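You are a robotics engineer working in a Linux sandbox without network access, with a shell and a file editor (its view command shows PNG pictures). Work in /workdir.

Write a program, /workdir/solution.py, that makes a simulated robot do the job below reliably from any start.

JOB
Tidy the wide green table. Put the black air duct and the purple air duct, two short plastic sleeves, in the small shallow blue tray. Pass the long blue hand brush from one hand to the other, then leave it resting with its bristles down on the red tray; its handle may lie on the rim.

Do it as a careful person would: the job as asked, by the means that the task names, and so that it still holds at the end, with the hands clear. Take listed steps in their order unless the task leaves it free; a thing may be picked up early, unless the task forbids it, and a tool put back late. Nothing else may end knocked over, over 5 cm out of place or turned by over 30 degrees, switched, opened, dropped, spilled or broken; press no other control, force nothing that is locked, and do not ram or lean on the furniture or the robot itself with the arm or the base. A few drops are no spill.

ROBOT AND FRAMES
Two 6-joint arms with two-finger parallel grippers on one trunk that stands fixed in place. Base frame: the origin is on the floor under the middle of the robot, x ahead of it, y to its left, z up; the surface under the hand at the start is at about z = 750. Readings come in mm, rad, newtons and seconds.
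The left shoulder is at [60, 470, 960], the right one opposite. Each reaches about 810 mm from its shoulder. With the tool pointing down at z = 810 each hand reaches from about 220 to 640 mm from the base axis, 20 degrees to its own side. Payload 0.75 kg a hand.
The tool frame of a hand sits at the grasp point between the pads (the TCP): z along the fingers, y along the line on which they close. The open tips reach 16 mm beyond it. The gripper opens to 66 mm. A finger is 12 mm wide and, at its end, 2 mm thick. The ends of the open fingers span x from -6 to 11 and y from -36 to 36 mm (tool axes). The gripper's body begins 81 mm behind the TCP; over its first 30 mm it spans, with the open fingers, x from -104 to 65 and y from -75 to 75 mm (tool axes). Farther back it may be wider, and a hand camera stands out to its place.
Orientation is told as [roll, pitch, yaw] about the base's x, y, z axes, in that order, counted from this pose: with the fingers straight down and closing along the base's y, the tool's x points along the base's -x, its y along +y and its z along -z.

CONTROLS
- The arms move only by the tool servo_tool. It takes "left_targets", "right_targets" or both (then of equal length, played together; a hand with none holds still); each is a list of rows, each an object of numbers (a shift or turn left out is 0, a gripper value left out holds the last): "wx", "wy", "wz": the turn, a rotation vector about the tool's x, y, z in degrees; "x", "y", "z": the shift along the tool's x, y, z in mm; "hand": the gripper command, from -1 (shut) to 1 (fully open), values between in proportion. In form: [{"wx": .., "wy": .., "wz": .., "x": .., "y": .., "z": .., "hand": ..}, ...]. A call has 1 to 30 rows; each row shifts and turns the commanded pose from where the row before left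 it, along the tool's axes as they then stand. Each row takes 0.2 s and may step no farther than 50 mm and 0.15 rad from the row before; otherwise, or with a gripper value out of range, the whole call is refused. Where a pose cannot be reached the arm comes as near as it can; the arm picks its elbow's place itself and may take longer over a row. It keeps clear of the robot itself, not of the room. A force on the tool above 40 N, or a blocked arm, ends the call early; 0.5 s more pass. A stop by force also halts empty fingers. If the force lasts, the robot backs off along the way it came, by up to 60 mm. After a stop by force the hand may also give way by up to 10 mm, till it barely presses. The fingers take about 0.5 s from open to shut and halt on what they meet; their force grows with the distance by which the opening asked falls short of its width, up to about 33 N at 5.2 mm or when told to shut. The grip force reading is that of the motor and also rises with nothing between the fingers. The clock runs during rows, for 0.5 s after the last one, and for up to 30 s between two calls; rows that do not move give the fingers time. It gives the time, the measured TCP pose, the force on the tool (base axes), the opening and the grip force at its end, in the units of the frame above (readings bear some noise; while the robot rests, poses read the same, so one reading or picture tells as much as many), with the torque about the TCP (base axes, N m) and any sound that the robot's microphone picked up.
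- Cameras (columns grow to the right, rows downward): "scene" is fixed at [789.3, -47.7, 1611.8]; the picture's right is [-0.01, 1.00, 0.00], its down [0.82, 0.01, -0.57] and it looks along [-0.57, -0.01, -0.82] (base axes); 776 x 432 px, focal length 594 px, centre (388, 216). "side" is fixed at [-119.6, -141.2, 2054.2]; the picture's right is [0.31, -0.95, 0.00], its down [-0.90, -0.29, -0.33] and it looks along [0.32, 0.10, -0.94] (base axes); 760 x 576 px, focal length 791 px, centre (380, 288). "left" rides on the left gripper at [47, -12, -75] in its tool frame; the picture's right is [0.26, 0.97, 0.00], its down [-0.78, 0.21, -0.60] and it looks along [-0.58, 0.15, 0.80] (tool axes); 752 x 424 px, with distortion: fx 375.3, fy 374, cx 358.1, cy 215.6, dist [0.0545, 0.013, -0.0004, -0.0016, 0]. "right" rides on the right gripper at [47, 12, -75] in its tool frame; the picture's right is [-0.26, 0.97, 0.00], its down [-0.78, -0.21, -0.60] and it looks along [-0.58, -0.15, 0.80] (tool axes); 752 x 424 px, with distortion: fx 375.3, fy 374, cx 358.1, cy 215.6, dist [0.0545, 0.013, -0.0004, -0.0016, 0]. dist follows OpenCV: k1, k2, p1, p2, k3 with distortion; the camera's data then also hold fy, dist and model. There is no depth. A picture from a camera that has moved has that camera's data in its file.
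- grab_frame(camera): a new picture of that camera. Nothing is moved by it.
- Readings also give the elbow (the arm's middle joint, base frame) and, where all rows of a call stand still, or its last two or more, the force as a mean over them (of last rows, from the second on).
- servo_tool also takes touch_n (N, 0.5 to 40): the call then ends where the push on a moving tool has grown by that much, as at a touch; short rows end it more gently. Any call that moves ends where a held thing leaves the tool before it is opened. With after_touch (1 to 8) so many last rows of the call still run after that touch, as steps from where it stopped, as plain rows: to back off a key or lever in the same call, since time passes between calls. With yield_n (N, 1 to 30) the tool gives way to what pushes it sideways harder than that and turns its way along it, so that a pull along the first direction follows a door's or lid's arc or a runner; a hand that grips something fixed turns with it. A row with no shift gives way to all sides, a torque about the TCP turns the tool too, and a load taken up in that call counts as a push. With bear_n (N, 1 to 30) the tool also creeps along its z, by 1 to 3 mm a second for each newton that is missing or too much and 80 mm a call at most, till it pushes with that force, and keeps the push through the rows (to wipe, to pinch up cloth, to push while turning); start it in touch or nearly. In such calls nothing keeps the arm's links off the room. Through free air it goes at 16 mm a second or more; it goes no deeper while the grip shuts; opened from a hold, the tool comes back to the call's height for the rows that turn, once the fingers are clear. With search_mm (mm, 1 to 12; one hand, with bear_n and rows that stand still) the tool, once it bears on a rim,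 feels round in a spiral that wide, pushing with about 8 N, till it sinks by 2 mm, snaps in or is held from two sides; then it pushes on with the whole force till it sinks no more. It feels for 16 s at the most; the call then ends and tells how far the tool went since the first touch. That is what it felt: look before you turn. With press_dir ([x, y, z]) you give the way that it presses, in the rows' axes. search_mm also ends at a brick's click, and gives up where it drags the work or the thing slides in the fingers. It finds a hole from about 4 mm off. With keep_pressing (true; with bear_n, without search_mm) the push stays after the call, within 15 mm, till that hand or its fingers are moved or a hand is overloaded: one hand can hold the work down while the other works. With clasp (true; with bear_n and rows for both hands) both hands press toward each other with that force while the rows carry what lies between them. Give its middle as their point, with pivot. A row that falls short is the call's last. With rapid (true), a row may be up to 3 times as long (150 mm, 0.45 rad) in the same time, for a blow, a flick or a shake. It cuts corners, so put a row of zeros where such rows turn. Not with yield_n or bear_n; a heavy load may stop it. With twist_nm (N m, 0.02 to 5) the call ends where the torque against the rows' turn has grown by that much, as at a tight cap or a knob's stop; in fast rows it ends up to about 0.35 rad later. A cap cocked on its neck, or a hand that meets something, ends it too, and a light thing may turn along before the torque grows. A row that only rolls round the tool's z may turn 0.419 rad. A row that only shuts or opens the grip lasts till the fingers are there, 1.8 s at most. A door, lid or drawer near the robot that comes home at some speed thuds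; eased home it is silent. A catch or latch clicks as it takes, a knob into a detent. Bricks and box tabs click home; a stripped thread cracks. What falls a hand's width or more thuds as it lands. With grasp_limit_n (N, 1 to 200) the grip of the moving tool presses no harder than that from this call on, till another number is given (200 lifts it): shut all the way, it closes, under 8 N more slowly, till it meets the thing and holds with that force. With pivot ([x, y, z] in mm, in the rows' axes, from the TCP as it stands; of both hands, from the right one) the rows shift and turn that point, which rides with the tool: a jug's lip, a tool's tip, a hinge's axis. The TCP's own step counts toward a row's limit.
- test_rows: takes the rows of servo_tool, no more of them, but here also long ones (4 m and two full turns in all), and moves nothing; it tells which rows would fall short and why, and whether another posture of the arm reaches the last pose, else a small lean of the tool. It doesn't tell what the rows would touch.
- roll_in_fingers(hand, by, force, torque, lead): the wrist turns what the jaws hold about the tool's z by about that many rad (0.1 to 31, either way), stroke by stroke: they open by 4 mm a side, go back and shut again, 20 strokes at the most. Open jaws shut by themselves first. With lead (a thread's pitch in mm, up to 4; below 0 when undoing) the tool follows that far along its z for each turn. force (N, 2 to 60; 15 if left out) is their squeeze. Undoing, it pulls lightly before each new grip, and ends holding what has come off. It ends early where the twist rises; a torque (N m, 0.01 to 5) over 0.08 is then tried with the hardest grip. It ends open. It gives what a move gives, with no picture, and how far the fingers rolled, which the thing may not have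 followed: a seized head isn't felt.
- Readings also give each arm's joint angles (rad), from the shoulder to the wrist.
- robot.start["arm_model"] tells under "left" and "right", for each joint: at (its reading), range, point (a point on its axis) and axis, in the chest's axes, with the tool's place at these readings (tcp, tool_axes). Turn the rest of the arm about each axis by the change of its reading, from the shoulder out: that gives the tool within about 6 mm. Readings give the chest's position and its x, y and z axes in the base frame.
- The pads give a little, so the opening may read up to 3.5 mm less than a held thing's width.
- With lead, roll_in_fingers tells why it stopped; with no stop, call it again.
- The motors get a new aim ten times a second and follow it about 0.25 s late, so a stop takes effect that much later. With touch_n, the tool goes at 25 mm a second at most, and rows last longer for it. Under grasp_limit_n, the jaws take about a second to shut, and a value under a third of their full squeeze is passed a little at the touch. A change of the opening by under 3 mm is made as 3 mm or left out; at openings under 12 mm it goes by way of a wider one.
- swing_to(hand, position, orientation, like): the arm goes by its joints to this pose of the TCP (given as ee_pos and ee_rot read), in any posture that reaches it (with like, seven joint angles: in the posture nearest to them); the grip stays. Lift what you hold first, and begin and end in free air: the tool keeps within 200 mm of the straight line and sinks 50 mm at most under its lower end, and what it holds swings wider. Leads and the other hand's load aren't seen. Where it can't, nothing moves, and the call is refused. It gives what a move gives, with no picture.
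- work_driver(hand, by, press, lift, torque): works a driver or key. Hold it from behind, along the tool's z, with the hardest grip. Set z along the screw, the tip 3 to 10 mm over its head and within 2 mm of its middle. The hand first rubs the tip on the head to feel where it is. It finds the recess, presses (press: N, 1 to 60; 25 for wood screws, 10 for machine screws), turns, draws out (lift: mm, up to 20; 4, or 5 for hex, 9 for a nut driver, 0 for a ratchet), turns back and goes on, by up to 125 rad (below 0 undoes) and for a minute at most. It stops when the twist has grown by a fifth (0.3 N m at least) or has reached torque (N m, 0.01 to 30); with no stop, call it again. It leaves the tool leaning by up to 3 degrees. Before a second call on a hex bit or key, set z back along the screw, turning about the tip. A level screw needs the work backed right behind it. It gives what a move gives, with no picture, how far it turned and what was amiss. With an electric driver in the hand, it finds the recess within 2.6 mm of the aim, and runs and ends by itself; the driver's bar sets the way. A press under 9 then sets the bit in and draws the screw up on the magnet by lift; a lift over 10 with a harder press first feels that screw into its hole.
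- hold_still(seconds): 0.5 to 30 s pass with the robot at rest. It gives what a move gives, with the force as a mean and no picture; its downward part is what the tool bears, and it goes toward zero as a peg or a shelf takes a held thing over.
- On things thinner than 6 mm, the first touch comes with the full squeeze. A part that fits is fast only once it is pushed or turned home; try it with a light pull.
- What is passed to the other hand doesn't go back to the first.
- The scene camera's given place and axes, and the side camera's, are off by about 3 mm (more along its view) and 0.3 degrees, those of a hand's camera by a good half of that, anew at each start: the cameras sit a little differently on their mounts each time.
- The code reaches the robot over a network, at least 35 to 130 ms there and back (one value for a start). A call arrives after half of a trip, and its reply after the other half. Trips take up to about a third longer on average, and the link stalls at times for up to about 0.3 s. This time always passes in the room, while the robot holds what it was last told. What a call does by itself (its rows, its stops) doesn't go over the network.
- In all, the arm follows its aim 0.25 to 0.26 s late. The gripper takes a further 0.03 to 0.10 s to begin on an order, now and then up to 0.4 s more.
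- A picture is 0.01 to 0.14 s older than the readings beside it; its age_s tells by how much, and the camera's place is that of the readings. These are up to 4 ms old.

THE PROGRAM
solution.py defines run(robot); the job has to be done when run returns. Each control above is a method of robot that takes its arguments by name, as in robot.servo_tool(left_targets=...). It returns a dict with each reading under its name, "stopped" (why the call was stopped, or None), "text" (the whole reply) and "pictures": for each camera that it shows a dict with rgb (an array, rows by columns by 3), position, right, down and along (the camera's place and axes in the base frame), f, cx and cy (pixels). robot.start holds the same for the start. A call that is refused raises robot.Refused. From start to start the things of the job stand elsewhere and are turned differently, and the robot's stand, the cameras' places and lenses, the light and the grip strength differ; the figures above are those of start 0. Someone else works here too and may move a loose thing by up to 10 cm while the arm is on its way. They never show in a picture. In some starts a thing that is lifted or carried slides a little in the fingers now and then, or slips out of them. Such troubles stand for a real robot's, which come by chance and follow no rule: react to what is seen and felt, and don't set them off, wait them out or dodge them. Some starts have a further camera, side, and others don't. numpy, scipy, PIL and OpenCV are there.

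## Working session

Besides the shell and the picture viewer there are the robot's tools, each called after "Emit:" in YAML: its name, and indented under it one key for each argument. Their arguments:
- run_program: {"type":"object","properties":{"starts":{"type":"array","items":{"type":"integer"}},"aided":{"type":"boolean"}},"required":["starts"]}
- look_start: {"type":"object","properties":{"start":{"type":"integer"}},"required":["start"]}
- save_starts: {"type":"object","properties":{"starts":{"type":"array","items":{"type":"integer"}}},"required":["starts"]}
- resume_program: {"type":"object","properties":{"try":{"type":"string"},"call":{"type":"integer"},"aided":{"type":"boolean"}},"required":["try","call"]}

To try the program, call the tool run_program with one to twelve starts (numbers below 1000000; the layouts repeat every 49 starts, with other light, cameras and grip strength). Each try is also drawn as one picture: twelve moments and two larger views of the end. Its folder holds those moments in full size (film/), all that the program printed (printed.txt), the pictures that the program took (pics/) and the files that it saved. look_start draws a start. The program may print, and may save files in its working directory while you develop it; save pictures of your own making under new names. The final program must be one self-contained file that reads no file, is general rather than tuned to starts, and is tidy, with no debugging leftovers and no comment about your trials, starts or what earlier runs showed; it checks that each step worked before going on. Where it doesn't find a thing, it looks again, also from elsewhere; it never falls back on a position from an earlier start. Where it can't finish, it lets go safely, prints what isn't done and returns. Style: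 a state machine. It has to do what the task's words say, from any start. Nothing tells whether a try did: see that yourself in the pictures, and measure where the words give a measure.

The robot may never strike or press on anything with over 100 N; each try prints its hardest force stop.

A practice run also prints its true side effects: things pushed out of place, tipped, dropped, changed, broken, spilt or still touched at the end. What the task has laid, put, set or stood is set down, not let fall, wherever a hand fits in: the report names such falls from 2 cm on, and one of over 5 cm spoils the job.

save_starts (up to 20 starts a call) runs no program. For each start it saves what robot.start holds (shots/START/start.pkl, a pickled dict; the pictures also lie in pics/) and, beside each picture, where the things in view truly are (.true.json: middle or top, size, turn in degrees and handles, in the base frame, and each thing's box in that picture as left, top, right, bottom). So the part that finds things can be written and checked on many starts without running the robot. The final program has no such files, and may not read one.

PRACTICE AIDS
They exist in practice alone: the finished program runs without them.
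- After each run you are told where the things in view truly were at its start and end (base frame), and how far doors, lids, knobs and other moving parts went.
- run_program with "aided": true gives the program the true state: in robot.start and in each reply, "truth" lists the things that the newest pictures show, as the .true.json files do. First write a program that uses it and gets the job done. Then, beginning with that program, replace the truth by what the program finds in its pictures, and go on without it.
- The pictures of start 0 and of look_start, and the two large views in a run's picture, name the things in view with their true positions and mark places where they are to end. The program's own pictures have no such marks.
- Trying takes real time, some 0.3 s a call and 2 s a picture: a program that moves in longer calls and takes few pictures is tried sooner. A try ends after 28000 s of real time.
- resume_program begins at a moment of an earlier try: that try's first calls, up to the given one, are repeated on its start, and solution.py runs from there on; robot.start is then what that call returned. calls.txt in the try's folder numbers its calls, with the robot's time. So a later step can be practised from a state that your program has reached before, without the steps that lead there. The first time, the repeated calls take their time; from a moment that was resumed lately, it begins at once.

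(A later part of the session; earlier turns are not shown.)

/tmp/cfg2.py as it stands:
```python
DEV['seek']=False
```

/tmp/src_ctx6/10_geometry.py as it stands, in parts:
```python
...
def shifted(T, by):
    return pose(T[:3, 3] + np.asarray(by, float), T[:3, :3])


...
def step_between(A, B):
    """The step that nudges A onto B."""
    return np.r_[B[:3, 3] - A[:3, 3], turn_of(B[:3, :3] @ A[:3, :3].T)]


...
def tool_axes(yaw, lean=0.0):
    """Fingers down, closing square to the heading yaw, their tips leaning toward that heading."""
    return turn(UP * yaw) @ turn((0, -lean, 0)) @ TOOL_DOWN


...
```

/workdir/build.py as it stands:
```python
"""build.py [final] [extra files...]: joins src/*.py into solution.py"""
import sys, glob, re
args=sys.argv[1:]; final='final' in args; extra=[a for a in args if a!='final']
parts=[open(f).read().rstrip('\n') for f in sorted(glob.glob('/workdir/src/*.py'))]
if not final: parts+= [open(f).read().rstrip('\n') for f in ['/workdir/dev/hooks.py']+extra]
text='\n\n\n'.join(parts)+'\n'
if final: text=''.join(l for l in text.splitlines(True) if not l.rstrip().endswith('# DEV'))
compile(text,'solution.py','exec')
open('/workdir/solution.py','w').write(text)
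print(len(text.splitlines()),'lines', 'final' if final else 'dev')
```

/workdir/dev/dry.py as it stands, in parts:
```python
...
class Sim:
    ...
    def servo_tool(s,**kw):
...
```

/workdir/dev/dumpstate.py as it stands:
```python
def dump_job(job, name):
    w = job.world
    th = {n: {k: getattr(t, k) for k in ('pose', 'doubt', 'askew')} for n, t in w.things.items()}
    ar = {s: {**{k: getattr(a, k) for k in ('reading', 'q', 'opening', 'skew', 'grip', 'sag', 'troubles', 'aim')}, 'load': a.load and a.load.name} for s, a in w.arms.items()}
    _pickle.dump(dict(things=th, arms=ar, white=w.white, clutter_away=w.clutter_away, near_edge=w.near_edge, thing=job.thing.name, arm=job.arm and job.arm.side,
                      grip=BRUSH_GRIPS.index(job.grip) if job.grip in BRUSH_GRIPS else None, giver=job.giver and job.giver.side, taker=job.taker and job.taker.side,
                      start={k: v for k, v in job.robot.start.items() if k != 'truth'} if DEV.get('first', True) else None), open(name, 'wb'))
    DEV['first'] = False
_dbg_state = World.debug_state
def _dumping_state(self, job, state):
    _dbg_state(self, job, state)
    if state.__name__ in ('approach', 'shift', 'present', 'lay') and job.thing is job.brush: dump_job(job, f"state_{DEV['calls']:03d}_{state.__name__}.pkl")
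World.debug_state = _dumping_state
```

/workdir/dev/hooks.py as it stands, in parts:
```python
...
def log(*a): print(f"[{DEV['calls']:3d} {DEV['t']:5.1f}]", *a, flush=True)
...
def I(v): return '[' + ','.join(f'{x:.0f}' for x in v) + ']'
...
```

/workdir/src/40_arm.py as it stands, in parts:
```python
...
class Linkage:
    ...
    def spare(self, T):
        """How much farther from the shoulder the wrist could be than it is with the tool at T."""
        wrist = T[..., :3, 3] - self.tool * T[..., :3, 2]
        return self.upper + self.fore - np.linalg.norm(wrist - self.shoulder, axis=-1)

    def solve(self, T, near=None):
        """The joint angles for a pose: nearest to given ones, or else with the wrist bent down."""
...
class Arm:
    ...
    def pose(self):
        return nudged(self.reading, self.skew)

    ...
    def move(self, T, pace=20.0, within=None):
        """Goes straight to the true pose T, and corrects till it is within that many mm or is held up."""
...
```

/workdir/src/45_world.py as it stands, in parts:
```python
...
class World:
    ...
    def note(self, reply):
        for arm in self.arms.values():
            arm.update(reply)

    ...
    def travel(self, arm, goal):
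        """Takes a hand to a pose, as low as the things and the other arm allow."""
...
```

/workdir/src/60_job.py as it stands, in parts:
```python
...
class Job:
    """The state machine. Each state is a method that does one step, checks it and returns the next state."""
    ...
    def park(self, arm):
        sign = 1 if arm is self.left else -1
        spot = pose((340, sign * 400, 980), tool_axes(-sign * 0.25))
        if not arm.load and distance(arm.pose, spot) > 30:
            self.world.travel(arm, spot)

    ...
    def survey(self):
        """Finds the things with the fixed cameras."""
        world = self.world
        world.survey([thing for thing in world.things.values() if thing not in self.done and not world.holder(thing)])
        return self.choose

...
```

Emit:
run_program:
  starts: [3532,3581,3530,3550,3529,3557]
  aided: true

```text
start 3532: the program ran to its end; ended at 165 s after 120 calls; force stops 0; side effects: none; picture: runs/043_start3532/film.png
truly, at the start (base frame, mm): air duct middle [269.0, 145.0, 763.0], turned 136.0 degrees; blue tray middle [337.0, 260.0, 764.0], turned -171.0 degrees; air duct middle [440.0, 51.0, 763.0], turned 60.0 degrees; hand brush middle [277.0, -348.0, 789.0], turned 87.0 degrees; red reject tray middle [425.0, -250.0, 785.0], turned -90.0 degrees; fan power button middle [520.0, -114.0, 773.0], slid to -0.0 (shut 0.0, open 2.0); fan housing middle [539.0, -120.0, 774.0], turned -95.0 degrees; cell spring middle [533.0, -196.0, 764.0], slid to -0.0 (shut 0.0, open 3.0); fan power button middle [526.0, 145.0, 773.0], slid to -0.0 (shut 0.0, open 2.0); fan housing middle [545.0, 141.0, 774.0], turned -90.0 degrees; battery cell middle [545.0, 97.0, 768.0], turned -90.0 degrees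; trim ring middle [550.0, -358.0, 816.0], turned -90.0 degrees; air duct middle [550.0, -356.0, 799.0], turned -90.0 degrees; impeller middle [550.0, -356.0, 797.0], turned -90.0 degrees; impeller middle [605.0, -210.0, 757.0], turned -90.0 degrees; motor shaft middle [622.0, -55.0, 780.0], turned to 0.0 degrees (shut 0.0, open 360.0)
truly, at the end (base frame, mm): air duct middle [368.0, 263.0, 767.0], turned 132.0 degrees; blue tray middle [336.0, 260.0, 764.0], turned -171.0 degrees; air duct middle [303.0, 251.0, 767.0], turned 18.0 degrees; hand brush middle [386.0, -180.0, 805.0], turned -65.0 degrees; red reject tray middle [425.0, -250.0, 785.0], turned -90.0 degrees; trim ring middle [550.0, -358.0, 816.0], turned -90.0 degrees; fan power button middle [531.0, -406.0, 773.0], slid to -0.0 (shut 0.0, open 2.0); air duct middle [550.0, -356.0, 799.0], turned -90.0 degrees; impeller middle [550.0, -356.0, 797.0], turned -90.0 degrees; handle cover middle [550.0, -447.0, 781.0], turned -90.0 degrees; hand fan middle [550.0, -410.0, 774.0], turned -90.0 degrees; handle cover middle [548.0, 286.0, 760.0], turned -6.0 degrees; handle cover middle [554.0, 288.0, 757.0], turned 7.0 degrees; handle cover middle [548.0, 288.0, 751.0], turned 4.0 degrees; handle cover middle [551.0, 286.0, 754.0], turned -3.0 degrees; trim ring middle [645.0, -358.0, 816.0], turned -90.0 degrees
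truly, parts that move: fan power button slides from 0 (shut) to 2 (open) mm: -0 at the start, -0 to -0 on the way, -0 at the end; cell spring slides from 0 (shut) to 3 (open) mm: -0 at the start, -0 to 1.3 on the way, -0 at the end; motor shaft turns from 0 (shut) to 360 (open) degrees: 0 at the start, 0 to 0 on the way, 0 at the end
surv insp appr pick stow veri appr pick stow veri appr pick pres(r-56f10F) take lay(l55r43N) veri chec
The job is done.

start 3581: the program ran to its end; ended at 165 s after 120 calls; force stops 0; side effects: none; picture: runs/043_start3581/film.png
truly, at the start (base frame, mm): air duct middle [269.0, 145.0, 763.0], turned 136.0 degrees; blue tray middle [337.0, 260.0, 764.0], turned -171.0 degrees; air duct middle [440.0, 51.0, 763.0], turned 60.0 degrees; hand brush middle [277.0, -348.0, 789.0], turned 87.0 degrees; red reject tray middle [425.0, -250.0, 785.0], turned -90.0 degrees; fan power button middle [526.0, 145.0, 773.0], slid to -0.0 (shut 0.0, open 2.0); fan housing middle [545.0, 141.0, 774.0], turned -90.0 degrees; battery cell middle [545.0, 97.0, 768.0], turned -90.0 degrees; motor lead middle [573.0, 211.0, 789.0]; fan power button middle [520.0, -114.0, 773.0], slid to -0.0 (shut 0.0, open 2.0); fan housing middle [539.0, -120.0, 774.0], turned -95.0 degrees; handle cover middle [548.0, 286.0, 760.0], turned -6.0 degrees; handle cover middle [551.0, 286.0, 754.0], turned -3.0 degrees; handle cover middle [554.0, 288.0, 757.0], turned 7.0 degrees; handle cover middle [548.0, 288.0, 751.0], turned 4.0 degrees; impeller middle [622.0, 205.0, 789.0], turned -90.0 degrees
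truly, at the end (base frame, mm): air duct middle [369.0, 261.0, 767.0], turned 156.0 degrees; blue tray middle [338.0, 259.0, 764.0], turned -171.0 degrees; air duct middle [308.0, 254.0, 767.0], turned 22.0 degrees; hand brush middle [385.0, -180.0, 805.0], turned -65.0 degrees; red reject tray middle [425.0, -250.0, 785.0], turned -90.0 degrees; trim ring middle [550.0, -358.0, 816.0], turned -90.0 degrees; fan power button middle [531.0, -406.0, 773.0], slid to -0.0 (shut 0.0, open 2.0); air duct middle [550.0, -356.0, 799.0], turned -90.0 degrees; impeller middle [550.0, -356.0, 797.0], turned -90.0 degrees; handle cover middle [550.0, -447.0, 781.0], turned -90.0 degrees; hand fan middle [550.0, -410.0, 774.0], turned -90.0 degrees; handle cover middle [548.0, 286.0, 760.0], turned -6.0 degrees; handle cover middle [554.0, 288.0, 757.0], turned 7.0 degrees; handle cover middle [548.0, 288.0, 751.0], turned 4.0 degrees; handle cover middle [551.0, 286.0, 754.0], turned -3.0 degrees; trim ring middle [645.0, -358.0, 816.0], turned -90.0 degrees
truly, parts that move: fan power button slides from 0 (shut) to 2 (open) mm: -0 at the start, -0 to -0 on the way, -0 at the end; motor shaft turns from 0 (shut) to 360 (open) degrees: 0 at the start, 0 to 0 on the way, 0 at the end
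surv insp appr pick appr pick stow veri appr pick stow veri appr pick pres(r-56f10F) take lay(l55r43N) veri chec
The job is done.

start 3530: the program ran to its end; ended at 171 s after 130 calls; force stops 0; side effects: none; picture: runs/043_start3530/film.png
truly, at the start (base frame, mm): air duct middle [401.0, 81.0, 763.0], turned -125.0 degrees; blue tray middle [398.0, 219.0, 764.0], turned -103.0 degrees; air duct middle [383.0, -22.0, 763.0], turned -75.0 degrees; hand brush middle [281.0, -312.0, 789.0], turned 90.0 degrees; red reject tray middle [425.0, -250.0, 785.0], turned -90.0 degrees; fan power button middle [526.0, 145.0, 773.0], slid to -0.0 (shut 0.0, open 2.0); battery cell middle [545.0, 97.0, 768.0], turned -90.0 degrees; fan housing middle [545.0, 140.0, 774.0], turned -90.0 degrees; cell spring middle [545.0, 63.0, 763.0], slid to 1.3 (shut 0.0, open 3.0); motor lead middle [574.0, 211.0, 789.0]; fan power button middle [520.0, -115.0, 773.0], slid to -0.0 (shut 0.0, open 2.0); fan housing middle [539.0, -120.0, 774.0], turned -95.0 degrees; air duct middle [620.0, 100.0, 763.0], turned -90.0 degrees; impeller middle [622.0, 205.0, 789.0], turned -90.0 degrees; handle cover middle [548.0, 286.0, 760.0], turned -6.0 degrees; handle cover middle [551.0, 286.0, 754.0], turned -3.0 degrees
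truly, at the end (base frame, mm): air duct middle [407.0, 252.0, 767.0], turned -61.0 degrees; blue tray middle [398.0, 219.0, 764.0], turned -103.0 degrees; air duct middle [394.0, 188.0, 767.0], turned -25.0 degrees; hand brush middle [426.0, -207.0, 803.0], turned -90.0 degrees; red reject tray middle [425.0, -250.0, 785.0], turned -90.0 degrees; trim ring middle [550.0, -359.0, 816.0], turned -90.0 degrees; air duct middle [550.0, -356.0, 799.0], turned -90.0 degrees; fan power button middle [531.0, -406.0, 773.0], slid to -0.0 (shut 0.0, open 2.0); impeller middle [550.0, -356.0, 797.0], turned -90.0 degrees; handle cover middle [550.0, -447.0, 781.0], turned -90.0 degrees; hand fan middle [550.0, -411.0, 774.0], turned -90.0 degrees; handle cover middle [548.0, 286.0, 760.0], turned -6.0 degrees; handle cover middle [548.0, 288.0, 751.0], turned 4.0 degrees; handle cover middle [554.0, 288.0, 757.0], turned 7.0 degrees; handle cover middle [551.0, 286.0, 754.0], turned -3.0 degrees; trim ring middle [645.0, -358.0, 816.0], turned -90.0 degrees
truly, parts that move: fan power button slides from 0 (shut) to 2 (open) mm: -0 at the start, -0 to -0 on the way, -0 at the end; cell spring slides from 0 (shut) to 3 (open) mm: 1.3 at the start, -0 to 1.3 on the way, -0 at the end; motor shaft turns from 0 (shut) to 360 (open) degrees: 0 at the start, 0 to 0 on the way, 0 at the end
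surv insp appr pick appr pick stow veri appr pick stow veri appr pick pres(l-114f60F) take lay(r-34r11F) veri chec
[ 18  22.5] MISS left 0.0 7.7
The job is done.

start 3550: the program ran to its end; ended at 169 s after 121 calls; force stops 0; side effects: none; picture: runs/043_start3550/film.png
truly, at the start (base frame, mm): air duct middle [281.0, 163.0, 763.0], turned -96.0 degrees; blue tray middle [380.0, 180.0, 764.0], turned -90.0 degrees; air duct middle [237.0, -7.0, 763.0], turned 91.0 degrees; hand brush middle [237.0, -374.0, 789.0], turned 98.0 degrees; red reject tray middle [375.0, -250.0, 785.0], turned -90.0 degrees; trim ring middle [500.0, -358.0, 816.0], turned -90.0 degrees; air duct middle [500.0, -356.0, 799.0], turned -90.0 degrees; impeller middle [500.0, -356.0, 797.0], turned -90.0 degrees; fan power button middle [476.0, 145.0, 773.0], slid to -0.0 (shut 0.0, open 2.0); battery cell middle [495.0, 97.0, 768.0], turned -90.0 degrees; motor core middle [500.0, -353.0, 772.0], turned -90.0 degrees; cell spring middle [483.0, -196.0, 764.0], slid to -0.0 (shut 0.0, open 3.0); fan housing middle [495.0, 141.0, 774.0], turned -90.0 degrees; cell spring middle [495.0, 63.0, 763.0], slid to 1.3 (shut 0.0, open 3.0); fan power button middle [481.0, -406.0, 773.0], slid to -0.0 (shut 0.0, open 2.0); trim ring middle [595.0, -358.0, 816.0], turned -90.0 degrees
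truly, at the end (base frame, mm): air duct middle [382.0, 151.0, 767.0], turned -63.0 degrees; blue tray middle [381.0, 178.0, 764.0], turned -89.0 degrees; air duct middle [378.0, 211.0, 767.0], turned -63.0 degrees; hand brush middle [343.0, -185.0, 805.0], turned -80.0 degrees; red reject tray middle [375.0, -250.0, 785.0], turned -90.0 degrees; trim ring middle [500.0, -358.0, 816.0], turned -90.0 degrees; air duct middle [500.0, -356.0, 799.0], turned -90.0 degrees; impeller middle [500.0, -356.0, 797.0], turned -90.0 degrees; fan power button middle [481.0, -406.0, 773.0], slid to -0.0 (shut 0.0, open 2.0); handle cover middle [500.0, -447.0, 781.0], turned -90.0 degrees; hand fan middle [500.0, -410.0, 774.0], turned -90.0 degrees; motor core middle [500.0, -353.0, 772.0], turned -90.0 degrees; handle cover middle [498.0, 286.0, 760.0], turned -6.0 degrees; handle cover middle [504.0, 288.0, 757.0], turned 7.0 degrees; handle cover middle [498.0, 288.0, 751.0], turned 4.0 degrees; handle cover middle [501.0, 286.0, 754.0], turned -3.0 degrees
truly, parts that move: fan power button slides from 0 (shut) to 2 (open) mm: -0 at the start, -0 to -0 on the way, -0 at the end; cell spring slides from 0 (shut) to 3 (open) mm: -0 at the start, -0 to 1.3 on the way, 1.3 at the end; motor shaft turns from 0 (shut) to 360 (open) degrees: 0 at the start, 0 to 0 on the way, 0 at the end
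surv insp appr pick stow veri appr pick stow veri appr pick pres(r-36r0N) take lay(l55r43N) veri chec
[ 30  32.3] TRAY blue tray [0,-5,0]
The job is done.

start 3529: the program ran to its end; ended at 171 s after 122 calls; force stops 0; side effects: none; picture: runs/043_start3529/film.png
truly, at the start (base frame, mm): air duct middle [285.0, 51.0, 763.0], turned 80.0 degrees; blue tray middle [292.0, 187.0, 764.0], turned -88.0 degrees; air duct middle [401.0, 182.0, 763.0], turned -4.0 degrees; hand brush middle [241.0, -251.0, 789.0], turned -83.0 degrees; red reject tray middle [375.0, -200.0, 785.0], turned -90.0 degrees; trim ring middle [500.0, -308.0, 816.0], turned -90.0 degrees; air duct middle [500.0, -306.0, 799.0], turned -90.0 degrees; impeller middle [500.0, -306.0, 797.0], turned -90.0 degrees; motor core middle [500.0, -303.0, 772.0], turned -90.0 degrees; cell spring middle [483.0, -146.0, 764.0], slid to -0.0 (shut 0.0, open 3.0); trim ring middle [595.0, -308.0, 816.0], turned -90.0 degrees; fan power button middle [481.0, -356.0, 773.0], slid to -0.0 (shut 0.0, open 2.0); hand fan middle [500.0, -361.0, 774.0], turned -90.0 degrees; air duct middle [595.0, -306.0, 799.0], turned -90.0 degrees; impeller middle [595.0, -306.0, 797.0], turned -90.0 degrees; impeller middle [555.0, -160.0, 757.0], turned -90.0 degrees
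truly, at the end (base frame, mm): air duct middle [293.0, 154.0, 767.0], turned 116.0 degrees; blue tray middle [292.0, 187.0, 764.0], turned -88.0 degrees; air duct middle [292.0, 219.0, 767.0], turned 73.0 degrees; hand brush middle [386.0, -236.0, 802.0], turned 106.0 degrees; red reject tray middle [375.0, -200.0, 785.0], turned -90.0 degrees; trim ring middle [500.0, -308.0, 816.0], turned -90.0 degrees; fan power button middle [481.0, -356.0, 773.0], slid to -0.0 (shut 0.0, open 2.0); handle cover middle [500.0, -397.0, 781.0], turned -90.0 degrees; air duct middle [500.0, -306.0, 799.0], turned -90.0 degrees; impeller middle [500.0, -306.0, 797.0], turned -90.0 degrees; hand fan middle [500.0, -361.0, 774.0], turned -90.0 degrees; handle cover middle [498.0, 336.0, 760.0], turned -6.0 degrees; motor core middle [500.0, -303.0, 772.0], turned -90.0 degrees; handle cover middle [504.0, 338.0, 757.0], turned 7.0 degrees; handle cover middle [498.0, 338.0, 751.0], turned 4.0 degrees; handle cover middle [501.0, 336.0, 754.0], turned -3.0 degrees
truly, parts that move: cell spring slides from 0 (shut) to 3 (open) mm: -0 at the start, -0 to 1.3 on the way, 1.3 at the end; fan power button slides from 0 (shut) to 2 (open) mm: -0 at the start, -0 to -0 on the way, -0 at the end; motor shaft turns from 0 (shut) to 360 (open) degrees: 0 at the start, 0 to 0 on the way, 0 at the end
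surv insp appr pick stow veri appr pick stow veri appr pick pres(r6r11F) take lay(l-97f40F) veri chec
The job is done.

start 3557: the program ran to its end; ended at 190 s after 120 calls; force stops 0; side effects: none; picture: runs/043_start3557/film.png
truly, at the start (base frame, mm): air duct middle [240.0, 163.0, 763.0], turned 4.0 degrees; blue tray middle [287.0, 308.0, 764.0], turned -13.0 degrees; air duct middle [420.0, 90.0, 763.0], turned 94.0 degrees; hand brush middle [218.0, -36.0, 789.0], turned -80.0 degrees; red reject tray middle [375.0, -200.0, 785.0], turned -90.0 degrees; fan power button middle [470.0, -65.0, 773.0], slid to -0.0 (shut 0.0, open 2.0); fan housing middle [489.0, -70.0, 774.0], turned -95.0 degrees; motor lead middle [524.0, 261.0, 789.0]; fan power button middle [476.0, 195.0, 773.0], slid to -0.0 (shut 0.0, open 2.0); cell spring middle [483.0, -146.0, 764.0], slid to -0.0 (shut 0.0, open 3.0); fan housing middle [495.0, 190.0, 774.0], turned -90.0 degrees; handle cover middle [498.0, 336.0, 760.0], turned -6.0 degrees; handle cover middle [504.0, 338.0, 757.0], turned 7.0 degrees; handle cover middle [501.0, 336.0, 754.0], turned -3.0 degrees; handle cover middle [498.0, 338.0, 751.0], turned 4.0 degrees; impeller middle [572.0, 255.0, 789.0], turned -90.0 degrees
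truly, at the end (base frame, mm): air duct middle [319.0, 301.0, 767.0], turned 97.0 degrees; blue tray middle [288.0, 312.0, 764.0], turned -13.0 degrees; air duct middle [259.0, 320.0, 767.0], turned 6.0 degrees; hand brush middle [356.0, -159.0, 802.0], turned -73.0 degrees; red reject tray middle [375.0, -200.0, 785.0], turned -90.0 degrees; trim ring middle [500.0, -308.0, 816.0], turned -90.0 degrees; fan power button middle [481.0, -356.0, 773.0], slid to -0.0 (shut 0.0, open 2.0); handle cover middle [500.0, -397.0, 781.0], turned -90.0 degrees; air duct middle [500.0, -306.0, 799.0], turned -90.0 degrees; impeller middle [500.0, -306.0, 797.0], turned -90.0 degrees; hand fan middle [500.0, -361.0, 774.0], turned -90.0 degrees; motor core middle [500.0, -303.0, 772.0], turned -90.0 degrees; handle cover middle [498.0, 336.0, 760.0], turned -6.0 degrees; handle cover middle [504.0, 338.0, 757.0], turned 7.0 degrees; handle cover middle [501.0, 336.0, 754.0], turned -3.0 degrees; handle cover middle [498.0, 338.0, 751.0], turned 4.0 degrees
truly, parts that move: fan power button slides from 0 (shut) to 2 (open) mm: -0 at the start, -0 to -0 on the way, -0 at the end; cell spring slides from 0 (shut) to 3 (open) mm: -0 at the start, -0 to 1.3 on the way, -0 at the end; motor shaft turns from 0 (shut) to 360 (open) degrees: 0 at the start, 0 to 0 on the way, 0 at the end
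surv insp appr pick stow veri appr pick stow veri appr pick pres(r-96f10F) take lay(l49r38N) veri chec
[ 31  49.2] TRAY blue tray [5,1,0]
The job is done.
```

```bash
cd /workdir && cat > /tmp/probe2.py <<'E'
def _run(robot):
    job = Job(robot); w = job.world; job.survey()
    arm = job.left; job.park(job.right)
    def show(tag):
        log(tag, 'aim-read', I(step_between(arm.reading, arm.aim)[:3]), 'lag', I(1000 * (arm.link.solve(arm.aim, arm.q) - arm.q)), 'spare', round(arm.link.spare(arm.reading)), round(arm.link.spare(arm.aim)))
    home = pose((400, 250, 950), tool_axes(0.0))
    def cycle():
        for d in ((0, 0, 40), (0, 0, 0), (-40, 0, 0), (0, 0, 0)):
            arm.move(shifted(home, d)); show(f'  move {d}')
    w.travel(arm, home); cycle()
    r = robot.servo_tool(left_targets=[dict(x=-40.0)] * 12 + [dict(z=-30.0)] * 2); w.note(r)
    log(r['stopped'], r['left_ee_pos'], r['time_s']); arm.aim = arm.reading; show('after')
    r = robot.servo_tool(left_targets=[dict(hand=0.0)] * 3); w.note(r); log(r['stopped'], r['left_ee_pos'], r['left_grip_width'])
    arm.move(home); show('home'); cycle()
E
python3 build.py /tmp/cfg2.py /tmp/probe2.py
```

```text
2237 lines dev
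```

Emit:
run_program:
  starts: [3434]
  aided: true

```text
start 3434: the program ran to its end; ended at 25 s after 15 calls; force stops 0; side effects: none; picture: runs/044_start3434/film.png
truly, at the start (base frame, mm): air duct middle [269.0, 145.0, 763.0], turned 136.0 degrees; blue tray middle [337.0, 260.0, 764.0], turned -171.0 degrees; air duct middle [440.0, 51.0, 763.0], turned 60.0 degrees; hand brush middle [277.0, -348.0, 789.0], turned 87.0 degrees; red reject tray middle [425.0, -250.0, 785.0], turned -90.0 degrees; fan power button middle [526.0, 145.0, 773.0], slid to -0.0 (shut 0.0, open 2.0); fan housing middle [545.0, 141.0, 774.0], turned -90.0 degrees; fan power button middle [520.0, -114.0, 773.0], slid to -0.0 (shut 0.0, open 2.0); battery cell middle [545.0, 97.0, 768.0], turned -90.0 degrees; motor lead middle [573.0, 211.0, 789.0]; fan housing middle [539.0, -120.0, 774.0], turned -95.0 degrees; cell spring middle [533.0, -196.0, 764.0], slid to -0.0 (shut 0.0, open 3.0); handle cover middle [548.0, 286.0, 760.0], turned -6.0 degrees; impeller middle [622.0, 205.0, 789.0], turned -90.0 degrees; handle cover middle [551.0, 286.0, 754.0], turned -3.0 degrees; handle cover middle [554.0, 288.0, 757.0], turned 7.0 degrees
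truly, at the end (base frame, mm): air duct middle [269.0, 145.0, 763.0], turned 136.0 degrees; blue tray middle [337.0, 260.0, 764.0], turned -171.0 degrees; air duct middle [440.0, 51.0, 763.0], turned 60.0 degrees; hand brush middle [277.0, -348.0, 789.0], turned 87.0 degrees; red reject tray middle [425.0, -250.0, 785.0], turned -90.0 degrees; motor lead middle [573.0, 211.0, 789.0]; fan power button middle [526.0, 145.0, 773.0], slid to -0.0 (shut 0.0, open 2.0); handle cover middle [548.0, 286.0, 760.0], turned -6.0 degrees; fan housing middle [545.0, 141.0, 774.0], turned -90.0 degrees; handle cover middle [554.0, 288.0, 757.0], turned 7.0 degrees; handle cover middle [551.0, 286.0, 754.0], turned -3.0 degrees; handle cover middle [548.0, 288.0, 751.0], turned 4.0 degrees; trim ring middle [550.0, -358.0, 816.0], turned -90.0 degrees; impeller middle [622.0, 205.0, 789.0], turned -90.0 degrees; battery cell middle [545.0, 97.0, 768.0], turned -90.0 degrees; fan power button middle [531.0, -406.0, 773.0], slid to -0.0 (shut 0.0, open 2.0)
truly, parts that move: fan power button slides from 0 (shut) to 2 (open) mm: -0 at the start, -0 to -0 on the way, -0 at the end; cell spring slides from 0 (shut) to 3 (open) mm: -0 at the start, -0 to -0 on the way, -0 at the end

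[ 15  24.9]   move (0, 0, 0) aim-read [0,-1,-1] lag [3,8,-9,0,8,1] spare 158 156
```

```bash
cd /workdir && cat runs/044_start3434/log.txt | cut -c1-400
```

```text
[  2   0.0] route right room 40 from [326,-136,1052] to [340,-400,980] 7
[  3   8.4] route left room 40 from [328,133,1030] to [400,250,950] 4
[  5  11.1]   move (0, 0, 40) aim-read [1,1,12] lag [1,-22,-11,-9,7,9] spare 140 138
[  6  12.1]   move (0, 0, 0) aim-read [-2,0,-7] lag [5,12,6,-7,-1,6] spare 159 160
[  7  13.3]   move (-40, 0, 0) aim-read [-1,0,6] lag [-0,-23,9,3,-6,-4] spare 188 190
[  8  14.5]   move (0, 0, 0) aim-read [4,-0,-3] lag [-0,18,-14,-10,-0,3] spare 159 156
[  9  16.4] NOTE servo_tool 14 left hand out of reach, approached as far as the arm can: row 5 (row 5: the arm is stretched; short by 11.0 mm and 0.0 rad)
[  9  16.4] None [589.1, 247.4, 948.8] 16.4
[  9  16.4] after aim-read [0,0,0] lag [0,0,0,0,0,0] spare 1 1
[ 10  17.8] None [589.3, 247.4, 948.7] 32.9
[ 11  20.5] home aim-read [-4,-0,9] lag [3,-29,11,5,1,-2] spare 158 161
[ 12  21.7]   move (0, 0, 40) aim-read [-1,-2,15] lag [1,-26,-14,11,12,-2] spare 140 138
[ 13  22.9]   move (0, 0, 0) aim-read [-2,0,-5] lag [-3,11,3,11,3,-3] spare 160 161
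[ 14  23.9]   move (-40, 0, 0) aim-read [-4,-2,10] lag [6,-28,2,9,6,4] spare 188 189
[ 15  24.9]   move (0, 0, 0) aim-read [0,-1,-1] lag [3,8,-9,0,8,1] spare 158 156
```

```bash
cd /workdir && python3 build.py /tmp/cfg2.py dev/dumpstate.py
```

```text
2236 lines dev
```

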